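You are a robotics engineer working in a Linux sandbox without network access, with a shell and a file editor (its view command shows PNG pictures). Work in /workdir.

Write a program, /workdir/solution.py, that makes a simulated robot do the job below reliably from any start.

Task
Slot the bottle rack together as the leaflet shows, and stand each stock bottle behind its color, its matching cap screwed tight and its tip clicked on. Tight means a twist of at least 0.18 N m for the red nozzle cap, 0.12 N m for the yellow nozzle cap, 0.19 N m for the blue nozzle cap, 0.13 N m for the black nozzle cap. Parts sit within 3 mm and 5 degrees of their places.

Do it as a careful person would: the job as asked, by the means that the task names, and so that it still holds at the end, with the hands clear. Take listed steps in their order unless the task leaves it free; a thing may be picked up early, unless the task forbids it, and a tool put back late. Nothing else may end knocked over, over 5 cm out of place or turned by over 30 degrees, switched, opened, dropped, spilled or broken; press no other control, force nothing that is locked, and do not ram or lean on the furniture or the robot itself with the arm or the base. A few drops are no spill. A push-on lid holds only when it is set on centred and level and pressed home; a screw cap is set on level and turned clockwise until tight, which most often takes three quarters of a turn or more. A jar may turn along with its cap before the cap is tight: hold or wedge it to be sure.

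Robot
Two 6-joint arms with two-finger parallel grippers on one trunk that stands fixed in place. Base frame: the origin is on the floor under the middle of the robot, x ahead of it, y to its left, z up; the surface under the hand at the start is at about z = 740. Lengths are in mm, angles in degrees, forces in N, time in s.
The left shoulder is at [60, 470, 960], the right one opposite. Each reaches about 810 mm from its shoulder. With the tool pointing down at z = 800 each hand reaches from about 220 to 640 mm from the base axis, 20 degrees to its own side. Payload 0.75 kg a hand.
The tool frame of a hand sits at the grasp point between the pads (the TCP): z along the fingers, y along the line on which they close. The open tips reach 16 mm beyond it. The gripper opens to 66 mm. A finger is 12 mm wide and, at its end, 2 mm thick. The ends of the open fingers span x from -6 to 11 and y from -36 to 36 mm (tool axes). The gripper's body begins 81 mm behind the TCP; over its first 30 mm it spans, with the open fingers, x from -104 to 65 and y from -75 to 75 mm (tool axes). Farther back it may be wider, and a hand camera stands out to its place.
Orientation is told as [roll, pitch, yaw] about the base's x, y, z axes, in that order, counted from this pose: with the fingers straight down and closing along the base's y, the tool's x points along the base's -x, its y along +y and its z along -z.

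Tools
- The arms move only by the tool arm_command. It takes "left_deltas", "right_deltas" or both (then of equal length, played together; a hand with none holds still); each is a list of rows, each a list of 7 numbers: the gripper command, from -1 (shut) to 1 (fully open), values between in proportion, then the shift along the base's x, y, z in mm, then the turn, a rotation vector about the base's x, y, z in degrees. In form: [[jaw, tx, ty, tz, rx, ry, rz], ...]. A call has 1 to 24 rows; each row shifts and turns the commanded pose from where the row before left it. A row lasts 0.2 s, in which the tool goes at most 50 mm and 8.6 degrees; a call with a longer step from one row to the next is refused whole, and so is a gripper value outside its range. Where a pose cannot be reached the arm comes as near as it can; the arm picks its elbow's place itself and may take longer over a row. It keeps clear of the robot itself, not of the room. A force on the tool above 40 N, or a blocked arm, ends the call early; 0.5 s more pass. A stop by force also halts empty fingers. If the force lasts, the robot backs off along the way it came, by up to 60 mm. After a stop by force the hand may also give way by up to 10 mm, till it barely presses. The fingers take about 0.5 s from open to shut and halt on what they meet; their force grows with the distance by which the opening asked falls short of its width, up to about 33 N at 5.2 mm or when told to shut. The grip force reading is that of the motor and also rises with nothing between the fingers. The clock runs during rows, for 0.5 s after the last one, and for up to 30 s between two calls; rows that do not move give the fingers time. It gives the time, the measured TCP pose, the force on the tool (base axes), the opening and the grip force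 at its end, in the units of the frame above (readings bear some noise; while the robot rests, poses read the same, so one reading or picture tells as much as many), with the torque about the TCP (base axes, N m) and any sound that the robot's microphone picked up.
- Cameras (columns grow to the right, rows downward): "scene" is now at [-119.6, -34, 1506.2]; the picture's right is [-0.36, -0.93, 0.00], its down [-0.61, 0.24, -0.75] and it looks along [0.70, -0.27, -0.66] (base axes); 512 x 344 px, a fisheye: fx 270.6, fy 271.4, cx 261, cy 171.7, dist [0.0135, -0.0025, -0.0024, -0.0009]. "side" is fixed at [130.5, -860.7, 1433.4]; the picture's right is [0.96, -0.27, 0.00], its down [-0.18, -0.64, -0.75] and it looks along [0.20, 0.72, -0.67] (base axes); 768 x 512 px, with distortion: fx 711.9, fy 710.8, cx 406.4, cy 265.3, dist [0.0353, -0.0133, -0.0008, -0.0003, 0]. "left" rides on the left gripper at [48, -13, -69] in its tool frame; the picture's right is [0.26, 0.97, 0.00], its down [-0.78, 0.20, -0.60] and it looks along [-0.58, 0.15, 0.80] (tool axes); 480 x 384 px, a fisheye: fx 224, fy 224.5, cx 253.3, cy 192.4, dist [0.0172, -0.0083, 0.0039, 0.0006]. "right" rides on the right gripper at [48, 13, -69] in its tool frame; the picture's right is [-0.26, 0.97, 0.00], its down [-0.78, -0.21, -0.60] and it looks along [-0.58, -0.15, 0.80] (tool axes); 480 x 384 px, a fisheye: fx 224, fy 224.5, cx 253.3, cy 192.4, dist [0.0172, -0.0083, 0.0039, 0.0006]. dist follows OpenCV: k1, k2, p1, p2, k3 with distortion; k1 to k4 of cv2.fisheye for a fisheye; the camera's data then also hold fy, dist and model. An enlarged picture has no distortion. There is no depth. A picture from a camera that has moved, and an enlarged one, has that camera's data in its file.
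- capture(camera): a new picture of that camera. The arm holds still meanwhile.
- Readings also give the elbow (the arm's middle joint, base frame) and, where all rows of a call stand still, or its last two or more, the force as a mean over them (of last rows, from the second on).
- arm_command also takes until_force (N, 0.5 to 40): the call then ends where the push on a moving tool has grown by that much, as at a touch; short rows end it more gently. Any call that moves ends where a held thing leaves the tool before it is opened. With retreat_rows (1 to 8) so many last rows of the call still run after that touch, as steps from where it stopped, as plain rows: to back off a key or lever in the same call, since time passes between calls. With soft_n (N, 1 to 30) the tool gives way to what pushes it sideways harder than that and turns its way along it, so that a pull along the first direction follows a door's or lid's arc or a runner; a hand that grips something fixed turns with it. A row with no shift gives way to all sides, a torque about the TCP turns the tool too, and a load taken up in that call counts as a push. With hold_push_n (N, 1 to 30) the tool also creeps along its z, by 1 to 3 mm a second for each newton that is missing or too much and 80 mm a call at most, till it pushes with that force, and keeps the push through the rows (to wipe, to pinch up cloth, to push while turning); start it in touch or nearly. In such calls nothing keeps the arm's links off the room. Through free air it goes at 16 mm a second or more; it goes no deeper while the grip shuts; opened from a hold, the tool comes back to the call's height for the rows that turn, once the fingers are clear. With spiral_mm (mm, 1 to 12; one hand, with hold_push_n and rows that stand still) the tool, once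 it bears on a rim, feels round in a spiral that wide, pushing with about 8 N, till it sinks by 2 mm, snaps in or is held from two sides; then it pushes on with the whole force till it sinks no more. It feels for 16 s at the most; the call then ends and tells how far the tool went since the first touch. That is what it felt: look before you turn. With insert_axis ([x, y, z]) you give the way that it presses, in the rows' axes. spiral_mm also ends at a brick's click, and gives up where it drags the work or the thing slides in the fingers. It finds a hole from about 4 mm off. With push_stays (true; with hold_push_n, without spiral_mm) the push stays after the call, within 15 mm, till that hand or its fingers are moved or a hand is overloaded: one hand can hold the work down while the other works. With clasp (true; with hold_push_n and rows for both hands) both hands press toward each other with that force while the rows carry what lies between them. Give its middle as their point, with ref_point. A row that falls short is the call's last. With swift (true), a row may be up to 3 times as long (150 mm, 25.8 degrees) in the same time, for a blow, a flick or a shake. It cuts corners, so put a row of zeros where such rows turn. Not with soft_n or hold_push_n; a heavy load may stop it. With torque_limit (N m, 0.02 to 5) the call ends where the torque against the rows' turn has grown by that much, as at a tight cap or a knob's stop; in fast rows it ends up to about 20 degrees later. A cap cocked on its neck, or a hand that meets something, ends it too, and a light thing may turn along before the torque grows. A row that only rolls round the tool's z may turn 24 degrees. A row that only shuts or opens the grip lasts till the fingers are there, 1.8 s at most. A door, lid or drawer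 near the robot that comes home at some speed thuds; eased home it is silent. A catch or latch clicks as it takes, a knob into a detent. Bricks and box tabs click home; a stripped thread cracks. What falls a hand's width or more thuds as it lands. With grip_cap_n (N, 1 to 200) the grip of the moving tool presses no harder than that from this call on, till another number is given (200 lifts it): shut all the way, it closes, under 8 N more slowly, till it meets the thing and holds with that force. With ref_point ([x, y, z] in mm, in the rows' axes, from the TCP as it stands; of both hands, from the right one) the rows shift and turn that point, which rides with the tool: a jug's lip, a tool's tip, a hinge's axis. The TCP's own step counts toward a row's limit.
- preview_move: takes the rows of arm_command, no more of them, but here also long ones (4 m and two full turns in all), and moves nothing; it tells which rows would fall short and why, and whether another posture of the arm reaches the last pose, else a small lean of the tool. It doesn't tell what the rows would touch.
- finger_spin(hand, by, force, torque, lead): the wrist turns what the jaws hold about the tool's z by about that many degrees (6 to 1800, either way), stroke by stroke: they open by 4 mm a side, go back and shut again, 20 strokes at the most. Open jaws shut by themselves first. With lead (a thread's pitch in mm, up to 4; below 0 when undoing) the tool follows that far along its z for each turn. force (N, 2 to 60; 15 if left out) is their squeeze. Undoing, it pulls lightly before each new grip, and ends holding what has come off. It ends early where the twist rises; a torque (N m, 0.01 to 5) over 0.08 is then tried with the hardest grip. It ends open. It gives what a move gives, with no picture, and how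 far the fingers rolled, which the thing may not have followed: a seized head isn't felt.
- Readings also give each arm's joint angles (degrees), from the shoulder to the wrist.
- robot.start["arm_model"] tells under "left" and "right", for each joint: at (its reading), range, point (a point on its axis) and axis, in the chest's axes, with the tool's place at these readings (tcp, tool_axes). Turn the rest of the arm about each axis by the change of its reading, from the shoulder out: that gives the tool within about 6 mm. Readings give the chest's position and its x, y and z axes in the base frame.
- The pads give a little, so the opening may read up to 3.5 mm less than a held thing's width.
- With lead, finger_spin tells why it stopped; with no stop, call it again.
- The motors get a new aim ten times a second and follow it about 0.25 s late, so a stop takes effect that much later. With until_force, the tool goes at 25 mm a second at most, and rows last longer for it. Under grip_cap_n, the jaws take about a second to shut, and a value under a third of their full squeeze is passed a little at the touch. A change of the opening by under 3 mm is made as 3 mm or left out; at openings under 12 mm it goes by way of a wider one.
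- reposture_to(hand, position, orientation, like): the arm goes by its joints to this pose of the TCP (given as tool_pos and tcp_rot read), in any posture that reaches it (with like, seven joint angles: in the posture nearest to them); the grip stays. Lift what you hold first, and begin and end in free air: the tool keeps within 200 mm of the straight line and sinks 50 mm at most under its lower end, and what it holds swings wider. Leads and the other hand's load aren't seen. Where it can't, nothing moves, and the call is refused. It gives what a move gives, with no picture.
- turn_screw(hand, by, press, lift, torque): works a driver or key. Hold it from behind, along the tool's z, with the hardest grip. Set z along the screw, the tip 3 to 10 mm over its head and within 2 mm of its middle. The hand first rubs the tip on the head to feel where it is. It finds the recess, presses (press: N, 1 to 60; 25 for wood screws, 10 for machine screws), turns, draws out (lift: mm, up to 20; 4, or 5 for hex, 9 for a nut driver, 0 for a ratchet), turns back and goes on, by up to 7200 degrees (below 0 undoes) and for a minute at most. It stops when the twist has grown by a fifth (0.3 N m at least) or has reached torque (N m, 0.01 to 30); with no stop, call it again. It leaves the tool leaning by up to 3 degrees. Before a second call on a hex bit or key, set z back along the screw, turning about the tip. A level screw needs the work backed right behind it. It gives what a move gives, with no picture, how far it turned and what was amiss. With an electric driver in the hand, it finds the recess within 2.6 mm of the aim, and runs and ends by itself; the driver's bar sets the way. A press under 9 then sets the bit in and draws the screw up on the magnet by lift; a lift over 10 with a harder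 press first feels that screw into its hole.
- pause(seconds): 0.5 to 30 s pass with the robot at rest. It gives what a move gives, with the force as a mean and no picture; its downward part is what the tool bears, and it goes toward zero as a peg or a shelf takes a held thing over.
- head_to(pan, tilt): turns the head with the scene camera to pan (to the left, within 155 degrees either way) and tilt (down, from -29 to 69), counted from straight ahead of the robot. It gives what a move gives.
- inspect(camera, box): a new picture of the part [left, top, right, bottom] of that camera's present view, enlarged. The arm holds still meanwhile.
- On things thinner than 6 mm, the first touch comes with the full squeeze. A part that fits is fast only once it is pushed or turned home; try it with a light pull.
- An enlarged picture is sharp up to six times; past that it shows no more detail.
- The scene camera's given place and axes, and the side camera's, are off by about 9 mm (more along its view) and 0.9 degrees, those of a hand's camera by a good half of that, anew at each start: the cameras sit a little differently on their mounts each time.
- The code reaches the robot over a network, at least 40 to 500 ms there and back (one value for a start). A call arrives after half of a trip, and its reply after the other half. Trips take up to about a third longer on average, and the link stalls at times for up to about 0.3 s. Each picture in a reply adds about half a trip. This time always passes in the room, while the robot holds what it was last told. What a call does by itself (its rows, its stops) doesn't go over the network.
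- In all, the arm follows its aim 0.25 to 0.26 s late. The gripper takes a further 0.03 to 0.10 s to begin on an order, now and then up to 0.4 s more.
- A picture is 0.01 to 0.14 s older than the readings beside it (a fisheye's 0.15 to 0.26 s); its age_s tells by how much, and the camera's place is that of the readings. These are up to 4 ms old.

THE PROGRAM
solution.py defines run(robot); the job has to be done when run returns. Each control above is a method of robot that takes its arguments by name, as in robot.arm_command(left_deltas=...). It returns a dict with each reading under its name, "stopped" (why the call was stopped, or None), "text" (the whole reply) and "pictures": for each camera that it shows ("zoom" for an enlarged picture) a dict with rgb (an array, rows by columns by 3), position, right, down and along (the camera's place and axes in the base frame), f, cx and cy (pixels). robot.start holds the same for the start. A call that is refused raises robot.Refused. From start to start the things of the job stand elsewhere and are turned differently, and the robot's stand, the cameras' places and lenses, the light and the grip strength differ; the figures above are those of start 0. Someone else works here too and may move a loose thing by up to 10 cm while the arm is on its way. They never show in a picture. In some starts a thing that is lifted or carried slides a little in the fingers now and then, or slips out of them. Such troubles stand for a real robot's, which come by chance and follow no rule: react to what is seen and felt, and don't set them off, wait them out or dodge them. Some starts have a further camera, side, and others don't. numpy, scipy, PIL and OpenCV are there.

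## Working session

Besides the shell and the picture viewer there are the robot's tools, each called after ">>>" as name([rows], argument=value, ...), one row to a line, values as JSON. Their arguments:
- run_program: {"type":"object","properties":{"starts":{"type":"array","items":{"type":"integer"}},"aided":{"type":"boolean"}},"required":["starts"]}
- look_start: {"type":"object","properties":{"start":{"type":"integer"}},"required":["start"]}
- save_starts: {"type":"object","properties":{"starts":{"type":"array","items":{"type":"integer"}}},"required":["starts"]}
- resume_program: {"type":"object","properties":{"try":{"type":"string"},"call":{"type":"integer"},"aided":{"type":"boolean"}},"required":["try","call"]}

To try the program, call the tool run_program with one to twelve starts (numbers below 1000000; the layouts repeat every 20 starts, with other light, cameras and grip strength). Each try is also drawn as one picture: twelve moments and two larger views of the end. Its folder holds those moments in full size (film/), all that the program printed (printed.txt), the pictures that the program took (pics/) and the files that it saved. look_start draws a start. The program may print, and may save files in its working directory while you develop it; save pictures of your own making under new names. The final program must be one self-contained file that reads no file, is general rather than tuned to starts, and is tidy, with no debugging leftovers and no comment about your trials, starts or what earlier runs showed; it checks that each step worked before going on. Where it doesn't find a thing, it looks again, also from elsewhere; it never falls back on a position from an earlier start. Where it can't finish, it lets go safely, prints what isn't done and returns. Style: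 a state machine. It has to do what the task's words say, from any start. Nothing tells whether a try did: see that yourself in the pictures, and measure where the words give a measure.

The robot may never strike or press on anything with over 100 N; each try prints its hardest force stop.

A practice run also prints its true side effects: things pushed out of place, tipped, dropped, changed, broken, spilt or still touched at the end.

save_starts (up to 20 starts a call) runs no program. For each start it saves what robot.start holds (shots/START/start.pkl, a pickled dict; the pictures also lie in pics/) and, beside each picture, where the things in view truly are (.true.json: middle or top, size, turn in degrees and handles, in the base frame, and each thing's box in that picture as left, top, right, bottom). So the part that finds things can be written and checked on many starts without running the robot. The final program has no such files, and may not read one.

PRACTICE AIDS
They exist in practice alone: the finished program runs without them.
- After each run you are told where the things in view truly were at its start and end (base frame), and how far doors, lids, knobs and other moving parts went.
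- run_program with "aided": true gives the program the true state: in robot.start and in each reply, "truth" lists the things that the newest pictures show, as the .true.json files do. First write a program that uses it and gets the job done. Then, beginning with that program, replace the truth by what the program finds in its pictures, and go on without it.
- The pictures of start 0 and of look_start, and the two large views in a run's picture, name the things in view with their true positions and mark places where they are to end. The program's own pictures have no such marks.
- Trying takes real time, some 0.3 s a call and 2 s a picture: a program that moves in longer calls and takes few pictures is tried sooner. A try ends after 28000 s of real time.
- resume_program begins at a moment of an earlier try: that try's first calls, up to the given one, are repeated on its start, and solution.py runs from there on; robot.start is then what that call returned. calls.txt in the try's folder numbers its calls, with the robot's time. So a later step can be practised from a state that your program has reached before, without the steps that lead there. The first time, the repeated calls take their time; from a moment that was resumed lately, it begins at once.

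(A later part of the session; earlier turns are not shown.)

```bash
cd /workdir; cat src/g_plan.py
```

```text
# ---------------------------------------------------------------- planning

PAD = vec(FINGER_MIDDLE, 0, 8)
# How far above its place a thing is first brought.
ENTRY = {"base": 12.0, "divider": 75.0, "rail": 75.0, "bottle": 68.0, "cap": 30.0, "tip": 32.0}
# Where round things are held: height, how far from the fingers' ends, width there, and a cost.
WAISTS = {"bottle": [(74, 11, 46.8, 0), (100, 5.5, 26.0, 5)], "cap": [(7.5, 5, 32.4, 0)], "tip": [(12, 6, 12.5, 0)]}
# The angles that the fingers may make with the axis of a round thing.
LEANS = {"standing": (0, 15, 25, 32, 40), "stays lying": (55, 70, 90, 110, 125),
         "to be stood up": (0, 10, 20, 35, 45, 50, 55, 60, 70, 90)}
# From this lean on, fingers that hold a tip hide the rack from the camera.
HIDING_LEAN = -45
AROUND, APART, CRUISE = 18.0, 12.0, 900.0
# A bottle is lifted by its cap and held from the side; the hand on the cap sweeps drums (radius, from what height).
LIFT, SIDE_GRIP, STAND_OFF = 45.0, 52.0, 75.0
ALOFT = [vec(x, y, 892) for x in (310, 350) for y in (20, 70, 120)]
TURNING_HAND = np.array([(34, 0), (55, 40), (69, 80), (80, 89), (116, 98)], float)
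LOOSE_CAP, TIGHT_CAP, TIP_SEAT = BOTTLE_HEIGHT - 7.0, BOTTLE_HEIGHT - 12.0, 18.5
Grip = collections.namedtuple("Grip", "cost T width")
Side = collections.namedtuple("Side", "cost place tool posture")
Plan = collections.namedtuple("Plan", "cost arm grip width spin goal")


def hand_balls(T, opening):
    """The hand's balls at the tool pose T, the more generous the farther from the fingers' ends."""
    beads = hand_beads(round(opening))
    return np.c_[apply(T, beads[:, :3]), beads[:, 3] + 0.05 * (FINGER_END - beads[:, 2])]


def load_balls(T, shape):
    points = apply(T, shape.points[::max(1, len(shape.points) // 150)])
    return np.c_[points, np.zeros(len(points))]


def peg_gap(peg, T, width):
    """How near the fingers come to the peg while they close to that width at the tool pose T."""
    balls = np.vstack([hand_balls(T, width + more) for more in np.linspace(0, AROUND, 5)])
    beside, above = np.linalg.norm(balls[:, :2] - peg[:2], axis=1), balls[:, 2] - peg[2]
    return (box_gap(np.c_[beside - PEG_RADIUS, above - PEG_HEIGHT][None]) - balls[:, 3]).min()


def pinch(point, R, depth):
    """The pose, in the tool's frame, of a thing whose `point` lies between the pads, `depth` from their ends."""
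    return inv(pose(point, R) @ pose((-FINGER_MIDDLE, 0, depth - FINGER_END)))


def round_grips(thing, stays_lying):
    leans = LEANS["standing" if thing.stands else "stays lying" if stays_lying else "to be stood up"]
    leans, waists, found = sorted({*leans, *(-lean for lean in leans)}), WAISTS[thing.kind], []
    if thing.kind == "tip" and not stays_lying:
        leans = [lean for lean in leans if lean > HIDING_LEAN]
    if thing.kind == "tip" and stays_lying:
        waists = waists + [(6, 6, 12.5, 1)]
        for side, lean, aside in itertools.product((90, -90), (0, -20, 20, -35, 35), (0, 2.5, -2.5)):
            endwise = pinch(thing.shape.middle + (0, aside, 0), tool_rotation(0, 90) @ rot_z(side) @ rot_y(lean), 5)
            found.append(Grip(10 + 0.12 * abs(lean) + abs(aside), endwise, TIP_HEIGHT))
    for (height, depth, width, cost), lean in itertools.product(waists, leans):
        across = pinch((0, 0, height), tool_rotation(0, lean), depth)
        found.append(Grip(cost + 0.12 * abs(lean) + 2 * (lean < 0), across, width))
    return found


def grips(thing, stays_lying):
    """The ways to hold a thing; there are more if it is only to be laid elsewhere."""
    if thing.round:
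        return round_grips(thing, stays_lying)
    places = {"base": [(x, HALF_SPAN, RACK_TOP - 8, 0.06 * abs(x)) for x in (-85.5, -28.5, 28.5, 85.5)],
              "divider": [(11, 0, DIVIDER_HEIGHT - 5, 0)],
              "rail": [(x, 0, RAIL_HEIGHT - 8, 0) for x in (-26, 26)]}[thing.kind]
    return [Grip(cost + 0.4 * abs(lean), pinch(point, tool_rotation(yaw, lean), 12), 6.0)
            for *point, cost in places for yaw in (0, 180) for lean in (0, -12, 12, -24, 24)]


def spins(thing, T):
    """The turns about its own axis after which a thing at T can be taken with level jaws."""
    if not thing.round:
        return [np.eye(4)]
    if T[2, 2] > 0.99:
        return [pose(R=rot_z(angle)) for angle in range(0, 360, 15)]
    return [pose(R=rot_z(heading(T[2, :2]) + angle)) for angle in (0, 180)]


def askew(thing):
    """Small turns that the closing jaws can make good on a thing that lies."""
    return [nudged(np.eye(4), np.r_[0, 0, 0, way * step], thing.shape.middle)
            for step in np.diag((25, 12, 15)) for way in (1, -1)]


def laid_out(x, y, yaw, local):
    """For arrays of places and headings, where the local points come to lie on the table."""
    flat = (x + 1j * y)[..., None] + np.exp(1j * np.radians(yaw))[..., None] * (np.array(local) @ (1, 1j))
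    return np.stack([flat.real, flat.imag, np.full(flat.shape, TABLE_TOP)], -1)


class Planner:
    """Chooses grasps, places and paths that the arms can manage without touching anything."""

    def __init__(self, scene, left, right):
        self.scene, self.left, self.right, self.arms = scene, left, right, (left, right)

    def awkwardness(self, arm, T, rise, opening, without=(), slack=0.0):
        """A cost for coming down by `rise` to the tool pose T; `slack` eats into the safety margins."""
        q = arm.solve(T)
        cost = arm.strain(q, slack)
        if cost < math.inf:
            cost = max(cost, arm.strain(arm.solve(shifted(T, UP * rise), q), slack) / 2)
        if cost < math.inf:
            floor, gap = self.scene.clearance(hand_balls(T, opening), without)
            cost = cost + 1.5 * max(0, 6 - gap) if min(floor, gap) > 0.3 - slack / 2 else math.inf
        return cost

    def off_the_floor(self, T, grip, opening):
        """The grip on a thing at T, moved up until the fingers' ends are clear of what it rests on."""
        tool = T @ inv(grip)
        ends = apply(tool, [(x, side * opening / 2, FINGER_END) for x in (-1, 9) for side in (1, -1)])
        return inv(shifted(tool, UP * max(0, self.scene.table.floor(T[:3, 3]) + 2 - ends[:, 2].min()))) @ T

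    def grasp(self, thing, goals, by=()):
        """The cheapest way for an arm to take the thing and bring it to one of the goals, or None.
        `by` are poses that the thing has to pass through."""
        best, stays_lying = None, not thing.stands and goals[0][2, 2] < 0.5
        turns = [(0, np.eye(4))] + [(15, T) for T in askew(thing) if stays_lying]
        ways = [(grip.cost + cost, grip.T, grip.width, T) for grip in grips(thing, stays_lying) for cost, T in turns]
        for (cost, nominal, width, slant), arm in itertools.product(sorted(ways, key=lambda way: way[0]), self.arms):
            if best is not None and cost > best.cost:
                break
            takes = []
            for spin in spins(thing, thing.T) @ slant:
                grip = self.off_the_floor(thing.T @ spin, nominal, width + AROUND)
                tool = thing.T @ spin @ inv(grip)
                room = math.inf if thing.peg is None else peg_gap(thing.peg, tool, width)
                shunned = thing.shunned is not None and abs(tool[:3, 1] @ thing.shunned) > 0.8
                barred = shunned or (room < 3 and not stays_lying)
                taking = math.inf if barred else self.awkwardness(arm, tool, 45, width + AROUND) + max(0, 6 - room) ** 2
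                takes.append((taking, grip, spin, tool))
            taking, grip, spin, tool = min(takes, key=lambda item: item[0])
            if taking < math.inf and arm.route([T @ inv(grip) for T in by], near=arm.solve(tool)) is not None:
                placing, goal = self.placing(arm, thing, grip, width, goals)
                if cost + taking + placing < (best.cost if best else math.inf):
                    best = Plan(cost + taking + placing, arm, grip, width, spin, goal)
        return best

    def placing(self, arm, thing, grip, width, goals, slack=0.0):
        """The cost and pose of the handiest goal for a thing held with that grip."""
        choices = [goal @ spin for goal in goals for spin in spins(thing, goal)]
        rise, opening = ENTRY[thing.kind], width + APART
        costs = [self.awkwardness(arm, T @ inv(grip), rise, opening, [thing], slack) for T in choices]
        return min(zip(costs, choices), key=lambda item: item[0], default=(math.inf, None))

    def free_places(self, thing, rest):
        """Poses in which the thing could rest that way on bare table near the middle, with room for a hand."""
        table = self.scene.table
        yaws = [0] if thing.round and rest[2, 2] > 0.9 else np.arange(0, 360, 45)
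        x, y, yaw = np.meshgrid(np.arange(270.0, 620, 15), np.arange(-420.0, 540, 15), yaws)
        footprint = laid_out(x, y, yaw, load_balls(rest, thing.shape)[::6, :2])
        fits = (table.room(footprint).min(-1) > 6) & (table.before_leaflet(footprint).min(-1) > 70)
        rack = [other for other in self.scene.known if other.lineage[0] is self.scene.base]
        places = []
        for k in sorted(np.flatnonzero(fits), key=lambda k: math.dist((x.flat[k], y.flat[k]), TABLE_MIDDLE[:2])):
            T = pose((x.flat[k], y.flat[k], TABLE_TOP), rot_z(yaw.flat[k])) @ rest
            if all(np.linalg.norm(deviation(T, U)) > 44 for U in places):
                balls = load_balls(T, thing.shape)[::3]
                beside_rack = all(other.shape.gap(apply(inv(other.T), balls[:, :3])).min() > 70 for other in rack)
                if beside_rack and self.scene.clearance(balls, [thing])[1] > 35:
                    places.append(T)
            if len(places) == 10:
                break
        return places

    def stopovers(self, thing, rest, goal):
        """The free places from which the thing, resting that way, can be taken to the goal: the best, and all."""
        own, shunned, thing.shunned, found = thing.own, thing.shunned, None, []
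        for thing.own in self.free_places(thing, rest):
            plan = self.grasp(thing, [goal])
            found += [(plan.cost, thing.own)] if plan else []
        thing.own, thing.shunned = own, shunned
        return [T for cost, T in found if cost < min(cost for cost, _ in found) + 8], [T for _, T in found]

    def side_grip(self, bottle, place, bearing):
        """The handiest way for the right hand to hold the bottle, lifted to that place, from the side and under
        the left hand; or None. The tool's pose is told from the bottle's foot."""
        arm, options = self.right, []
        lifted = [thing for thing in self.scene.known if bottle in thing.lineage]
        for lean, aside in itertools.product((79, 83, 87), range(-16, 17, 4)):
            tool = pose(place) @ inv(pinch((0, 0, SIDE_GRIP), tool_rotation(bearing + aside, lean), 6))
            waiting = tool @ pose((0, 0, -STAND_OFF))
            balls = np.vstack([hand_balls(tool, 55), hand_balls(waiting, 55)])
            beside, above = np.linalg.norm(balls[:, :2] - place[:2], axis=1), balls[:, 2] - place[2] - TIGHT_CAP
            outside = np.dstack([beside - TURNING_HAND[:, :1], TURNING_HAND[:, 1:] - above])
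            apart = (box_gap(outside) - balls[:, 3]).min()
            gap = min(apart, *self.scene.clearance(balls, lifted))
            for bend in (1, -1) if gap > -1 else ():
                like = bend * np.eye(6)[4]
                strain = max(arm.strain(arm.solve(U, like)) for U in (tool, waiting))
                cost = strain + 8 * (bend * arm.q[4] < 0) + 0.3 * abs(aside) + 2 * max(0, 12 - gap)
                if cost < math.inf:
                    options.append(Side(cost, place, shifted(tool, -place), arm.solve(waiting, like)))
        return min(options, key=lambda side: side.cost, default=None)

    def side_grip_aloft(self, bottle):
        """The same in free air over the table's middle, for a cell that the right hand can't get behind."""
        sides = [self.side_grip(bottle, place, heading(place - self.right.chain.shoulder)) for place in ALOFT]
        return min(filter(None, sides), key=lambda side: side.cost, default=None)

    def gap_at(self, arm, q):
        T = arm.tool(q)
        balls = hand_balls(T, max(arm.read("opening"), (arm.jaw + 1) * FULL_OPENING / 2))
        if arm.held:
            balls = np.vstack([balls, load_balls(T @ arm.grip, arm.held.shape)])
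        theirs = hand_balls((self.left if arm is self.right else self.right).tool(), FULL_OPENING)
        apart = np.linalg.norm(balls[:, None, :3] - theirs[:, :3], axis=2) - balls[:, 3:] - theirs[:, 3]
        return min(apart.min(), *self.scene.clearance(balls))

    def raised(self, arm, q, height):
        """Joint angles with the tool lifted to that height, drawn toward the shoulder if need be."""
        T = arm.tool(q)
        if T[2, 3] > height - 5:
            return q
        inward = unit((arm.chain.shoulder - T[:3, 3]) * (1, 1, 0))
        for pull in range(0, 200, 15):
            higher = arm.solve(shifted(T, UP * (height - T[2, 3]) + pull * inward), q)
            if arm.strain(higher) < math.inf:
                return higher
        return q - (0, math.degrees((height - T[2, 3]) / 500), 0, 0, 0, 0)

    def travel(self, arm, T, like=None):
        """Takes the tool to T by the joints, as high over the things as it has to."""
        start, end = arm.q, arm.solve(T, like)
        if end is None:
            raise Trouble(f"the {arm.name} arm can't reach {T[:3, 3].round()}")
        needed = min(22.0, self.gap_at(arm, start) - 1.5, self.gap_at(arm, end) - 1.5)
        low = min(arm.tool()[2, 3], T[2, 3])
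        if not arm.held and np.linalg.norm((arm.tool() - T)[:2, 3]) > 120:
            low = max(low, CRUISE)
        ways = []
        for height in low + np.arange(0, 330, 30):
            corners = [start, self.raised(arm, start, height), self.raised(arm, end, height), end]
            ways.append((min(self.least_gap(arm, a, b) for a, b in zip(corners, corners[1:])), corners))
            if ways[-1][0] > needed:
                break
        gap, corners = max(ways, key=lambda way: way[0])
        if gap < min(needed, 3):
            raise Trouble(f"the {arm.name} arm finds no free way to {T[:3, 3].round()}")
        stops = [q for before, q in zip(corners, corners[1:]) if np.abs(q - before).max() > 0.01]
        arm.follow([q for q in stops for _ in range(2)] or [end])
        if np.abs(arm.q - end).max() > 15:
            note("  astray", arm.q.round(), end.round())  # dev
            arm.repost(T, end)

    def least_gap(self, arm, first, last):
        length = np.abs((last - first) * (10, 10, 8, 4, 4, 2.5)).max()
        between = [first + (last - first) * way / length for way in np.arange(20, length, 20)]
        return min((self.gap_at(arm, q) for q in between), default=math.inf)

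    def vantage(self, arm, point, distance, spin=0.0, lean=0.0, toward=0.0):
        """A free tool pose from which the hand's camera looks down on the point, or None."""
        bearing = heading(point - arm.chain.shoulder)
        for further, reach in itertools.product((0, 40), (0, 15, -15, 30)):
            R = rot_z(bearing) @ rot_y(-reach) @ rot_z(toward) @ rot_y(-lean) @ rot_z(spin - toward) @ DOWN
            T = pose(point - 30 * R[:, 0] - (distance + further) * R[:, 2], R)
            if arm.strain(arm.solve(T)) < 20 and min(self.scene.clearance(hand_balls(T, FULL_OPENING))) > 25:
                return T
        return None

    def rack_costs(self, x, y, yaw):
        """How badly the rack would stand at these places: the left arm has to reach straight down on all of it
        from the rail's side, the right one has to reach its cells from above and behind, and it needs bare table."""
        def beyond(reach, points, arm):
            return np.maximum(0, np.linalg.norm((points - arm.chain.shoulder)[..., :2], axis=-1) - reach)

        table, left, right = self.scene.table, self.left, self.right
        cells, wrists, waiting = (laid_out(x, y, yaw, [(at, behind) for at in CELLS.values()])
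                                  for behind in (0, 197, 197 + STAND_OFF))
        stations = laid_out(x, y, yaw, [(at, 0) for at in STATIONS])
        room = table.room(laid_out(x, y, yaw, list(itertools.product(np.linspace(-132, 132, 7), (-48, 0, 48))))).min(-1)
        ahead = np.minimum(table.before_leaflet(stations).min(-1), table.before_leaflet(wrists).min(-1))
        outward = np.degrees(np.arctan2(y - left.chain.shoulder[1], x - left.chain.shoulder[0]))
        from_above = 0.3 * beyond(600, cells, right).max(-1) + 1.5 * np.minimum(beyond(700, cells, right), 30).max(-1)
        from_behind = 3.0 * beyond(535, wrists, right) + 1.5 * np.maximum(0, PLATFORM_FRONT + 10 - waiting[..., 0])
        from_left = beyond(550, stations, left).max(-1) + 6.0 * beyond(550, cells, left).max(-1)
        before_platform = stations[..., 0].min(-1) - PLATFORM_FRONT
        cramped = 2.0 * np.maximum(0, 14 - room) + np.maximum(0, 95 - ahead) + 2.0 * np.maximum(0, 72 - before_platform)
        barred = 1000 * ((room < 1) | (before_platform < 55))
        turned = 0.4 * np.abs(wrap(yaw + 90 - outward))
        return from_above + np.minimum(from_behind, 30).sum(-1) + from_left + turned + cramped + barred

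    def rack_places(self):
        """Poses for the rack's base with their costs, best first."""
        x, y, yaw = np.meshgrid(np.arange(260.0, 640, 10), np.arange(-120.0, 320, 10), np.arange(0.0, 360, 7.5))
        costs = self.rack_costs(x, y, yaw)
        places = []
        for k in np.argsort(costs, axis=None)[:3000]:
            T = pose((x.flat[k], y.flat[k], TABLE_TOP), rot_z(yaw.flat[k]))
            if all(np.linalg.norm(deviation(T, U) * (1, 1, 1, 2, 2, 2)) > 28 for _, U in places):
                places.append((costs.flat[k], T))
            if len(places) == 16:
                break
        return places

    def sweep(self, start, end):
        """Poses by which the base, lifted a little, gets from start to end clear of the other things; or None."""
        base = self.scene.base
        turning = wrap(heading(end[:3, 0]) - heading(start[:3, 0]))
        first, way = start[:3, 3] + UP * ENTRY["base"], end[:3, 3] - start[:3, 3]
        riders = [thing for thing in self.scene.known if base in thing.lineage]
        for detour in [np.zeros(3)] + [r * rot_z(bearing)[:, 0] for r in (30, 60) for bearing in range(0, 360, 45)]:
            poses = [pose(first + s * way + 4 * s * (1 - s) * detour, rot_z(turning * s) @ start[:3, :3])
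                     for s in np.linspace(0, 1, 13)]
            gaps = [self.scene.clearance(load_balls(T, BASE), riders)[1] for T in poses]
            if min(gaps) > min(15, gaps[0] - 2, gaps[-1] - 2):
                return poses
        return None
```

```bash
cd /workdir; sed -n 1,330p src/h_skills.py
```

```text
# ---------------------------------------------------------------- handling

PRESS, SWAY = 3.5, 2.2
GENTLY, FIRMLY = 4, 200
TIGHT = {"red": 0.18, "yellow": 0.12, "blue": 0.19, "black": 0.13}


class Fitting:
    """Guides the thing in an arm's hand relative to its seat on a host. Offsets are along the seat's
    axes; it tilts about the point `pivot` along the seat's x."""

    def __init__(self, scene, arm, host, seat, pivot=0.0):
        self.scene, self.arm, self.host, self.seat, self.pivot = scene, arm, host, seat, pivot

    @property
    def frame(self):
        return self.host.T @ self.seat @ pose((self.pivot, 0, 0))

    def tool(self, height, along=0.0, across=0.0, roll=0.0, pitch=0.0, yaw=0.0):
        offset = pose((along, across, height), rot_z(yaw) @ rot_y(pitch) @ rot_x(roll))
        return self.frame @ offset @ pose((-self.pivot, 0, 0)) @ inv(self.arm.grip)

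    @property
    def offset(self):
        return deviation(inv(self.frame) @ self.arm.load @ pose((self.pivot, 0, 0)), np.eye(4))

    @property
    def height(self):
        return self.offset[2]

    def go(self, height, pace=5.0, touching=False, **offsets):
        self.arm.move(self.tool(height, **offsets), pace=pace, touching=touching)
        note("  go", round(height, 1), *(f"{k[:2]}{v:.1f}" for k, v in offsets.items()), self.offset.round(1), self.arm.read("force"))  # dev

    def wriggle(self, height, **offsets):
        """Goes down to that height, rocking across the seat so that a plate does not jam in its slots."""
        levels = np.arange(self.height - 3, height + 1, -3.0)
        rocking = [self.tool(level, across=SWAY * (-1) ** k, **offsets) for k, level in enumerate(levels)]
        self.arm.move(*rocking, self.tool(height, **offsets), pace=3, touching=True)
        note("  wriggle", round(height, 1), *(f"{k[:2]}{v:.1f}" for k, v in offsets.items()), self.offset.round(1), self.arm.read("force"))  # dev

    def sway(self, high, low, **offsets):
        """Sinks slowly while going to and fro along the seat, so that a corner finds its gap before it binds."""
        levels = np.linspace(high, low + 1, 6)
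        turns = [self.tool(level, along=4 * (-1) ** k, **offsets) for k, level in enumerate(levels)]
        self.arm.move(self.tool(high, along=-4, **offsets), *turns, self.tool(low, **offsets), pace=3, touching=True)
        note("  sway", round(high, 1), round(low, 1), self.offset.round(1), self.arm.read("force"))  # dev

    def work_down(self, goal, ways):
        """Goes down step by step, on to the next of the offsets whenever the thing binds. Tells if it got there."""
        for offsets in ways:
            before = math.inf
            while goal < self.height < before - 1.5:
                before = self.height
                self.go(max(before - 6, -PRESS), 2.5, True, along=self.offset[0] / 2, **offsets)
        return self.height <= goal

    def look(self):
        self.scene.confirm(self.arm, self.host)

    def hover(self, height, within=0.5, **offsets):
        """Lines the thing up at that height, by sight."""
        for _ in range(3):
            self.go(height + 2, **offsets)
            aim = self.tool(height, **offsets)
            self.look()
            if np.linalg.norm(deviation(self.tool(height, **offsets), aim)) < 3:
                break
        self.arm.settle(self.tool(height, **offsets), within, apply(self.arm.grip, (self.pivot, 0, 0)))
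        note("  hover", self.offset.round(1))  # dev

    def feel(self, level, steps):
        """Bears lightly on an edge at that level and goes through the offsets until the thing drops past it.
        Where it only dips, it is straightened and rocked further down."""
        self.go(level - PRESS, 2.5, True, **steps[0])
        borne, past = self.height, level - 4.2
        for offsets in steps:
            if self.height >= past:
                self.go(min(self.height, level + 1) - PRESS, 1.0, True, **offsets)
            if past <= self.height < borne - 1.8:
                self.wriggle(self.height - 7.5, along=self.offset[0])
                borne = self.height
        return self.height < past


class Hands:
    """What the arms can do with the parts."""

    def __init__(self, link, scene):
        self.link, self.scene = link, scene
        self.left, self.right = self.arms = Arm(link, "left"), Arm(link, "right")
        self.planner = Planner(scene, *self.arms)

    @staticmethod
    def parking(arm):
        side = math.copysign(1, arm.chain.shoulder[1])
        return pose(arm.chain.shoulder + (140, 290 * side, 140), tool_rotation(40 * side))

    def park(self, arm):
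        if np.linalg.norm(arm.tool()[:3, 3] - self.parking(arm)[:3, 3]) > 40:
            self.planner.travel(arm, self.parking(arm))

    def travel(self, arm, T):
        self.park(self.right if arm is self.left else self.left)
        self.planner.travel(arm, T)

    def nearest(self, point):
        """The arms with an empty hand, the handier for that point first."""
        free = [arm for arm in self.arms if not arm.held]
        return sorted(free, key=lambda arm: math.dist(point, arm.chain.shoulder)
                      + 0.3 * math.dist(point, arm.tool()[:3, 3]))

    def point_camera(self, arm, T):
        arm.jaw = 1.0
        self.travel(arm, T)
        return arm

    def look_down_on(self, point, distance, spins):
        """Yields an arm each time that its camera has been brought over the point."""
        for spin in spins:
            for arm in self.nearest(point):
                T = self.planner.vantage(arm, point, distance, spin)
                if T is not None:
                    yield self.point_camera(arm, T)
                    break

    def look_aslant(self, thing, distance):
        """Yields an arm each time that its camera has been brought before a face of the thing, the front first."""
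        middle, back = thing.middle, thing.T[:3, 1]
        for side in (1, -1):
            for arm, spin, lean in itertools.product(self.nearest(middle), (0, 180, 60, -60), (40, 30)):
                toward = heading(side * back) - heading(middle - arm.chain.shoulder)
                T = self.planner.vantage(arm, middle, distance, toward + spin, lean, toward)
                if T is not None:
                    yield self.point_camera(arm, T)
                    break

    def examine(self, thing):
        """Takes a close look, to tell how a thing stands or lies."""
        middle, distance, reach = thing.middle, 55 + 0.7 * thing.shape.radius, 22 + 0.2 * thing.shape.radius
        aslant = self.look_aslant(thing, distance) if thing.stands and thing.kind not in ("cap", "tip") else ()
        for arm in itertools.chain(aslant, self.look_down_on(middle, distance, (0, 70, -70))):
            view = arm.picture()
            thing.forget()
            if self.scene.spot(view, arm.camera(view), [thing], [middle], reach, 0.45, [arm.fingers()]):
                body = self.scene.look(arm, thing)[thing]
                if body.seen >= 8 and body.agreement > (0.7 if thing.kind == "tip" else 0.5):
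                    if thing.kind == "tip" and not thing.stands and self.scene.table.floor(thing.middle) == MAT_TOP:
                        thing.peg = peg_beside(view, arm.camera(view), Body(thing.shape, thing.T), MAT_TOP)
                        note("  peg", thing.peg is not None and apply(inv(thing.T), thing.peg).round(1))  # dev
                    return
        thing.decoys.append(middle)
        raise Lost(thing)

    def review(self, thing, arm=None):
        """Measures a thing that sits on another, from more sides if need be. Returns whether it was seen."""
        from_above = self.look_down_on(thing.middle, 75 + 0.5 * thing.shape.radius, (0, 80, -80))
        arms = itertools.chain([arm] if arm else [], from_above)
        return any(convincing(self.scene.look(arm, thing)[thing]) for arm in arms)

    def measure_height(self, plate):
        """Measures a plate by its face, which tells its height better than a look from above."""
        for arm in self.look_aslant(plate, 90):
            if convincing(self.scene.look(arm, plate)[plate]):
                return

    def take(self, thing, plan):
        """Takes hold of the thing and lifts it free. Returns False if it lies too far off for the plan."""
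        arm, planned = plan.arm, thing.T

        def tool(height):
            return shifted(thing.T @ plan.spin @ inv(plan.grip), UP * height)

        arm.jaw = jaw_for(plan.width + AROUND)
        self.travel(arm, tool(65 if thing.kind == "bottle" else 45))
        for height, shift, pace in ((16, 4, 12), (0, 1.5, 7)):
            self.scene.confirm(arm, thing, shift)
            if np.linalg.norm(deviation(thing.T, planned)) > 12:
                arm.move(shifted(arm.tool(), UP * (30 - height)), pace=12)
                return False
            thing.shunned = None if height else tool(0)[:3, 1]
            arm.move(tool(height), pace=pace)
        arm.settle(tool(0), 0.6, PAD)
        self.shut(arm, thing, plan.width)
        between = inv(arm.tool()) @ thing.T @ plan.spin
        arm.held, arm.source = thing, thing.T
        thing.forget()
        arm.grip = arm.first_grip = shifted(plan.grip, (apply(between @ inv(plan.grip), PAD) - PAD) * (1, 0, 1))
        arm.move(shifted(arm.tool(), UP * (12 if thing.kind == "base" else 18)), pace=4)
        if thing.kind != "base":
            arm.move(shifted(arm.tool(), UP * 30), pace=15)
        return True

    def shut(self, arm, thing, width):
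        """Closes on the thing; on one that lies gently at first, as it would shoot away if it were pinched amiss."""
        arm.width = width
        if not thing.stands:
            arm.set_opening(0, grip_cap_n=GENTLY)
            self.link.call("pause", seconds=2.0)
            note("  gently", arm.read("opening"), arm.read("grip_force"))  # dev
        if thing.stands or arm.grips:
            arm.set_opening(0, grip_cap_n=FIRMLY)
        note("  shut", thing.name, arm.read("opening"), arm.read("grip_force"))  # dev
        if not arm.grips:
            raise Trouble(f"the fingers did not close on the {thing.name}")

    def let_go(self, arm, rise, topping=None):
        """Opens and rises. A cap or tip may cling to one finger and take its bottle along; the hand then
        goes down again and opens wide, so that the cell strips it off."""
        arm.set_opening(arm.width + APART)
        arm.held, low = None, arm.tool()
        arm.move(shifted(low, UP * 20), pace=7)
        for sway in (0, 5, 9) if topping else ():
            if convincing(self.scene.look(arm, topping)[topping]):
                break
            note("  clings", topping.name)  # dev
            arm.move(low, pace=4, touching=True)
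            arm.set_opening(FULL_OPENING)
            arm.move(low @ pose((0, sway, 0)), low @ pose((0, -sway, 0)), low, shifted(low, UP * 20), pace=5)
        if rise > 20:
            arm.move(shifted(arm.tool(), UP * (rise - 20)), pace=20)

    def withdraw(self, arm):
        """Backs a hand off from whatever it is at, with its load if it has one."""
        if not arm.held:
            arm.set_opening(max(arm.read("opening") + 10, 24))
        T = arm.tool()
        if T[2, 2] > -0.4 and not arm.held:
            arm.move(T @ pose((0, 0, -STAND_OFF)), pace=10)
        else:
            arm.move(arm.tool(self.planner.raised(arm, arm.q, min(T[2, 3] + 70, 960))), pace=12)

    def set_down(self, arm, T, short=0.0):
        """Lowers the thing in the hand to the pose T on the table, or that far short of it, and leaves it there."""
        thing = arm.held
        arm.move(shifted(T, UP * (short + 6)) @ inv(arm.grip), pace=10)
        arm.move(shifted(T, UP * (short - 2)) @ inv(arm.grip), pace=2.5, touching=True)
        thing.rest(levelled(arm.load, T))
        arm.relax()
        self.let_go(arm, 55)
        self.scene.confirm(arm, thing, shift=4)

    def carry_base(self, arm, way):
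        arm.move(*[T @ inv(arm.grip) for T in way[1:]], pace=20)
        self.set_down(arm, shifted(way[-1], -UP * ENTRY["base"]))

    def put_aside(self, arm, places=()):
        """Puts the thing in the hand down on one of the places, or else on any free one, or else where it came from.
        Where the fingers' ends would meet the table first, it is let go a little short of it."""
        thing = arm.held
        self.scene.look(arm)
        free = (self.planner.free_places(thing, rest) for rest in thing.rests())
        for choice in itertools.chain([places], free, [[arm.source]]):
            for short in (0, 2, 4, 7):
                goals = [shifted(T, UP * short) for T in choice]
                cost, goal = self.planner.placing(arm, thing, arm.grip, arm.width, goals)
                if cost < math.inf:
                    self.travel(arm, shifted(goal, UP * 30) @ inv(arm.grip))
                    return self.set_down(arm, shifted(goal, -UP * short), short)
        raise Trouble(f"there is no place to put the {thing.name} down")

    def approach(self, arm, host, seat, height, pivot=0.0, **offsets):
        """Brings the thing in the hand over its seat, turned as suits the arm."""
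        thing = arm.held
        cost, goal = self.planner.placing(arm, thing, arm.grip, arm.width, [host.T @ seat])
        if cost == math.inf:
            cost, goal = self.planner.placing(arm, thing, arm.grip, arm.width, [host.T @ seat], slack=4.0)
        if cost == math.inf:
            raise Awkward(f"the {thing.name} can't be brought to its place as it is held")
        fit = Fitting(self.scene, arm, host, inv(host.T) @ goal, pivot)
        self.travel(arm, fit.tool(height, **offsets))
        fit.look()
        return fit

    def leave_on(self, fit, seat, rise):
        thing = fit.arm.held
        thing.mount(fit.host, seat)
        fit.arm.relax()
        self.let_go(fit.arm, rise, thing if fit.host.round else None)

    def slot_divider(self, arm, seat):
        """Halves a divider into the wall. Its short end goes into the wall's slot; tilted, so that
        one corner of its notch hangs low, it then sways down until the notch catches the wall."""
        top, notch, tilted = 53.0, 27.3, dict(along=-6, pitch=-9)
        rocks = [dict(pitch=pitch) for pitch in (-2, 2, -5, 5)]
        twists = [dict(pitch=angle, yaw=angle) for angle in (0, 2, -2, 0)]
        fit = self.approach(arm, self.scene.base, seat, top + 28, HALF_SPAN, along=-6)
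        self.enter_slots(fit, top, -6)
        for _ in range(2):
            fit.go(notch + 9, **tilted)
            fit.look()
            fit.go(notch + 3, **tilted)
            fit.go(notch - 2.5, 2.5, True, **tilted)
            level = fit.height
            if level < notch + 4:
                fit.sway(level + 2, level - 4, pitch=-9)
                if fit.height < level - 1.5 and fit.work_down(level - 9, rocks):
                    return self.press_home(fit, seat, twists)
            fit.go(notch + 6, along=fit.offset[0], pitch=-3)
        raise Awkward("the divider's notch does not catch the wall")

    def press_home(self, fit, seat, ways):
        fit.go(fit.height - 1, 4)
        fit.look()
        fit.work_down(1.5, ways)
        self.leave_on(fit, seat, 55)

    def slot_rail(self, arm, seat):
        """Halves the rail into the dividers: its low end is slid along till the first notch catches.
        The camera can't tell whether the rail has slid lengthwise in the fingers, so later tries suppose so."""
        top, notch, way = 50.0, 22.0, -math.copysign(1, inv(arm.grip)[0, 3])
        fit = self.approach(arm, self.scene.base, seat, top + 28, along=-3 * way)
        self.enter_slots(fit, top, -3 * way)
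        fit.pivot = -way * STATIONS[-1]
        for further in (0, 0, 5, -10, 5, 10, -20):
            arm.suppose_slid(further)
            tilted = dict(along=-2.5 * way, pitch=-5.0 * way)
            fit.wriggle(notch + 9, **tilted)
            fit.look()
            fit.wriggle(notch + 3, **tilted)
            if self.catch_dividers(fit, notch, way, **tilted):
                return self.press_home(fit, seat, [dict(across=y) for y in (0, 2, -2, 0)])
        arm.suppose_slid(10)
        raise Trouble("the rail's notches do not catch the dividers")

    @staticmethod
    def enter_slots(fit, top, along):
        arm = fit.arm
```

```bash
cd /workdir; sed -n 330,560p src/h_skills.py
```

```text
        arm = fit.arm
        side = min((1, -1), key=lambda s: arm.strain(arm.solve(fit.tool(top, roll=6 * s))))
        for _ in range(4):
            fit.hover(top + 7, 1.0, along=along, across=1.5 * side, roll=6 * side)
            if fit.feel(top, [dict(along=along, across=side * y, roll=6 * side) for y in np.arange(1.5, -10, -1.5)]):
                return fit.go(fit.height - 1, 4, along=along)
        raise Trouble(f"the {arm.held.name} does not enter its slot")

    @staticmethod
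    def catch_dividers(fit, notch, way, along, pitch):
        """The rail gives in the fingers, so its low end is swept at a set height; then it is levelled and shaken in."""
        fit.go(notch - PRESS, 2.5, True, along=along, pitch=pitch)
        for x in (2, 5, 8):
            fit.go(notch - PRESS, 1.0, True, along=way * x, pitch=pitch)
        fit.go(notch - 9, 2.5, True, along=way * 3, pitch=0.6 * pitch)
        fit.go(notch - 9, 2.5, True, along=way * 3, pitch=0.2 * pitch)
        fit.pivot, low_end = 0.0, fit.pivot
        if fit.feel(notch - 2, [dict(along=way * x) for x in (2, 0, -3, -6, 0, 3, 6)]):
            return True
        fit.pivot = low_end
        return False

    def lower_into(self, arm, host, seat, mouth, within):
        """Lowers a round thing into or onto its host, whose mouth is that far above the seat. A bottle that is out of
        place after a first try has caught in the thing and come up with it, so going down again seats both."""
        fit = self.approach(arm, host, seat, mouth + 25)
        for attempt, bearing in enumerate((None, None, 0, 180, 60, 240, 120, 300)):
            nudge = {} if bearing is None else dict(zip(("along", "across"), 2 * rot_z(bearing)[:2, 0]))
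            try:
                fit.hover(mouth + 5, within, **nudge)
            except Lost as lost:
                if attempt and lost.thing.round:
                    note("  came along", lost.thing.name)  # dev
                    return fit
                raise
            fit.go(mouth - 7, 2.5, True, **nudge)
            if fit.height < mouth - 2.5:
                return fit
        raise Trouble(f"the {arm.held.name} does not go into its place")

    def stand_in(self, arm, seat):
        fit = self.lower_into(arm, self.scene.base, seat, RACK_TOP - FLOOR_TOP, 0.7)
        fit.go(8, 8)
        fit.go(-2.5, 4, True)
        self.leave_on(fit, seat, 62)

    def set_on(self, arm, bottle, seat):
        fit = self.lower_into(arm, bottle, seat, BOTTLE_HEIGHT - LOOSE_CAP, 0.5)
        fit.go(-2.5, 5, True)
        self.leave_on(fit, seat, 45)

    def click_on(self, arm, cap, seat):
        self.link.sounds.clear()
        fit = self.lower_into(arm, cap, seat, CAP_HEIGHT - TIP_SEAT, 0.4)
        fit.go(2, 2.5)
        for force in (4, 8, 12, 16, 21, 26, 32):
            if not self.link.heard("snap", "click") and fit.height > -3.5:
                arm.send([arm.bearing(arm.solve(fit.tool(min(fit.height, 3) - 2), arm.q), force)] * 3)
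                note("  press", force, fit.offset.round(1), arm.read("force"))  # dev
        if not self.link.heard("snap", "click"):
            raise Awkward(f"the {arm.held.name} does not click on")
        self.leave_on(fit, seat, 40)


class Capping:
    """The left hand's work from straight above on a cap that sits on a bottle in the rack."""

    def __init__(self, hands, cap):
        self.hands, self.scene, self.arm = hands, hands.scene, hands.left
        self.cap, self.bottle = cap, cap.host

    def over(self, height, at=None):
        """The tool's pose that far over its grip on the cap, which may be thought at another place."""
        at = self.cap.T[:3, 3] if at is None else at
        return pose(at + UP * (FINGER_END + 1 + height), tool_rotation(heading(at - self.arm.chain.shoulder) + 130))

    def arrive(self):
        self.arm.jaw = jaw_for(32.4 + APART)
        self.hands.planner.travel(self.arm, self.over(48))
        self.scene.confirm(self.arm, self.cap, shift=4)

    def grip_cap(self):
        self.arm.jaw = jaw_for(32.4 + APART)
        self.arm.move(self.over(18), pace=12)
        self.scene.confirm(self.arm, self.cap, shift=1.5)
        self.arm.move(self.over(0), pace=6)
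        self.arm.settle(self.over(0), 0.6, PAD * (0, 0, 1))
        self.hands.shut(self.arm, self.cap, 32.4)

    @property
    def astray(self):
        """The way from the cell's middle to the bottle, which from the rail's side looks a little too far."""
        return (self.bottle.T[:3, 3] - apply(self.scene.base.T, (CELLS[self.bottle.colour], 0.4, 0))) * (1, 1, 0)

    def stand_at(self, home):
        """Lowers the bottle, feeling for its cell, until the tool is at `home`, and lets go."""
        arm = self.arm
        T = pose(home, arm.tool()[:3, :3])
        for nudge in [np.zeros(3)] + [4 * rot_z(bearing)[:, 0] for bearing in (0, 180, 90, 270)]:
            before = math.inf
            while 9 < (height := arm.tool()[2, 3] - home[2]) < before - 4:
                if before == math.inf and nudge.any():
                    arm.move(shifted(T, nudge + UP * (height + 3)), pace=4, touching=True)
                before = height
                arm.move(shifted(T, nudge + UP * max(height - 11, 5)), pace=5, touching=True)
        arm.settle(shifted(T, UP * 2), 0.5, PAD)
        self.bottle.put(shifted(self.bottle.T, -self.astray))
        self.hands.let_go(arm, 45, self.cap)

    def centre(self, overshoot):
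        """Lifts the bottle a little and stands it in the middle of its cell, allowing for the hand's usual miss."""
        self.grip_cap()
        home = self.arm.tool()[:3, 3] - self.astray - overshoot
        self.arm.move(shifted(self.arm.tool(), UP * 6), pace=3)
        self.stand_at(home)


class Screwing(Capping):
    """The left hand runs a cap down, then lifts its bottle by it, so that the right hand can hold the
    bottle from the side while the cap is turned tight."""

    def __init__(self, hands, cap):
        super().__init__(hands, cap)
        self.holder, self.clockwise = hands.right, self.arm.chain.side * np.eye(6)[5]
        from_behind = heading(self.scene.base.T[:3, 1]) + 180
        self.side = hands.planner.side_grip(self.bottle, self.bottle.T[:3, 3] + UP * LIFT, from_behind)
        self.in_cell = self.side is not None
        self.side = self.side or hands.planner.side_grip_aloft(self.bottle)
        if self.side is None:
            raise Trouble(f"the {self.bottle.name} can't be held from the side")
        note("side", self.in_cell, self.side.place.round(), round(self.side.cost), self.side.posture.round())  # dev

    def beside(self, back, lift=0.0):
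        return shifted(self.side.tool, self.bottle.T[:3, 3] + UP * lift) @ pose((0, 0, -back))

    @property
    def twist(self):
        return abs(self.arm.read("ft_torque")[2])

    def take_places(self):
        self.holder.jaw = jaw_for(55)
        if not self.in_cell:
            self.hands.park(self.holder)
        else:
            if np.abs(self.holder.q - self.side.posture).max() > 45:
                self.hands.park(self.arm)
            self.hands.planner.travel(self.holder, self.beside(STAND_OFF, LIFT), self.side.posture)
        self.arrive()

    def run_down(self):
        """Turns stroke by stroke until the cap sinks no more. Returns the twist that the wrist's friction shows."""
        arm = self.arm
        for _ in range(6):
            self.grip_cap()
            q, heights, twists = arm.q, [], []
            for angle in (5, 70, 140, 210, 280):
                arm.send([arm.bearing(q + angle * self.clockwise, 20)] * 2)
                heights.append(arm.tool()[2, 3])
                twists.append(self.twist)
            note("  stroke", self.cap.seat[:3, 3].round(1), (np.array(heights) - heights[0]).round(1), twists, arm.read("opening"))  # dev
            self.cap.seat = shifted(self.cap.seat, UP * (heights[-1] - heights[0]))
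            arm.relax()
            self.hands.let_go(arm, 20, self.cap)
            arm.follow([arm.q + (q - arm.q) * self.clockwise ** 2] * 2)
            if heights[2] - heights[-1] < 0.7 and self.cap.seat[2, 3] < TIGHT_CAP + 2.5:
                return float(np.median(twists[1:]))
        raise Trouble(f"the {self.cap.name} does not run down its thread")

    def tighten_in_cell(self, friction):
        arm, bottle = self.arm, self.bottle
        self.grip_cap()
        seat, low = bottle.seat, arm.tool()
        home = low[:3, 3] - self.astray
        try:
            arm.move(shifted(low, UP * LIFT), pace=7)
            bottle.fast = False
            bottle.put(shifted(bottle.T, (arm.tool() - low)[:3, 3]))
            self.tighten(friction)
        finally:
            bottle.seat, bottle.fast = seat, True
            self.stand_at(home)

    def tighten_aloft(self, friction):
        """Leaves the bottle hanging in the left hand."""
        arm, bottle, planner = self.arm, self.bottle, self.hands.planner
        goal = self.over(0, self.side.place + self.cap.seat[:3, 3])
        self.grip_cap()
        arm.held, arm.source = bottle, bottle.T
        arm.grip = arm.first_grip = inv(arm.tool()) @ bottle.T
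        bottle.forget()
        arm.move(shifted(arm.tool(), UP * ENTRY["bottle"]), pace=7)
        planner.travel(arm, goal)
        bottle.rest(arm.load)
        try:
            planner.travel(self.holder, self.beside(STAND_OFF), self.side.posture)
            self.tighten(friction)
        finally:
            bottle.forget()

    def tighten(self, friction):
        waiting = self.beside(STAND_OFF)
        try:
            self.hold()
            self.turn_tight(friction)
        finally:
            self.arm.relax()
            self.holder.set_opening(55)
            self.holder.move(waiting, pace=10)

    def hold(self):
        for back, shift in ((35, 4), (0, 1.5)):
            self.scene.confirm(self.holder, self.bottle, shift)
            self.holder.move(self.beside(back), pace=8)
        self.holder.settle(self.beside(0), 0.8, PAD)
        self.hands.shut(self.holder, self.bottle, 46.8)

    def turn_tight(self, friction):
        arm, tight = self.arm, TIGHT[self.cap.colour]
        q, angle, twists, ample = arm.q, 0.0, [0.0], friction + 1.5 * tight + 0.05
        while angle < 200 and arm.grips:
            angle += 2.5 if twists[-1] > friction + 0.06 or angle < 5 else 5.0
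            arm.send([arm.lead(q) + angle * self.clockwise] * 2)
            twists.append(self.twist)
            note("  turn", angle, round((arm.q - q) @ self.clockwise, 1), twists[-1], round(ample, 2), self.holder.read("ft_torque")[2], arm.read("opening"))  # dev
            if twists[-1] > ample + 0.12 or np.mean(twists[-2:]) > ample or min(twists[-8:]) > friction + 1.2 * tight:
                return
        raise Trouble(f"the {self.cap.name} does not get tight")
```

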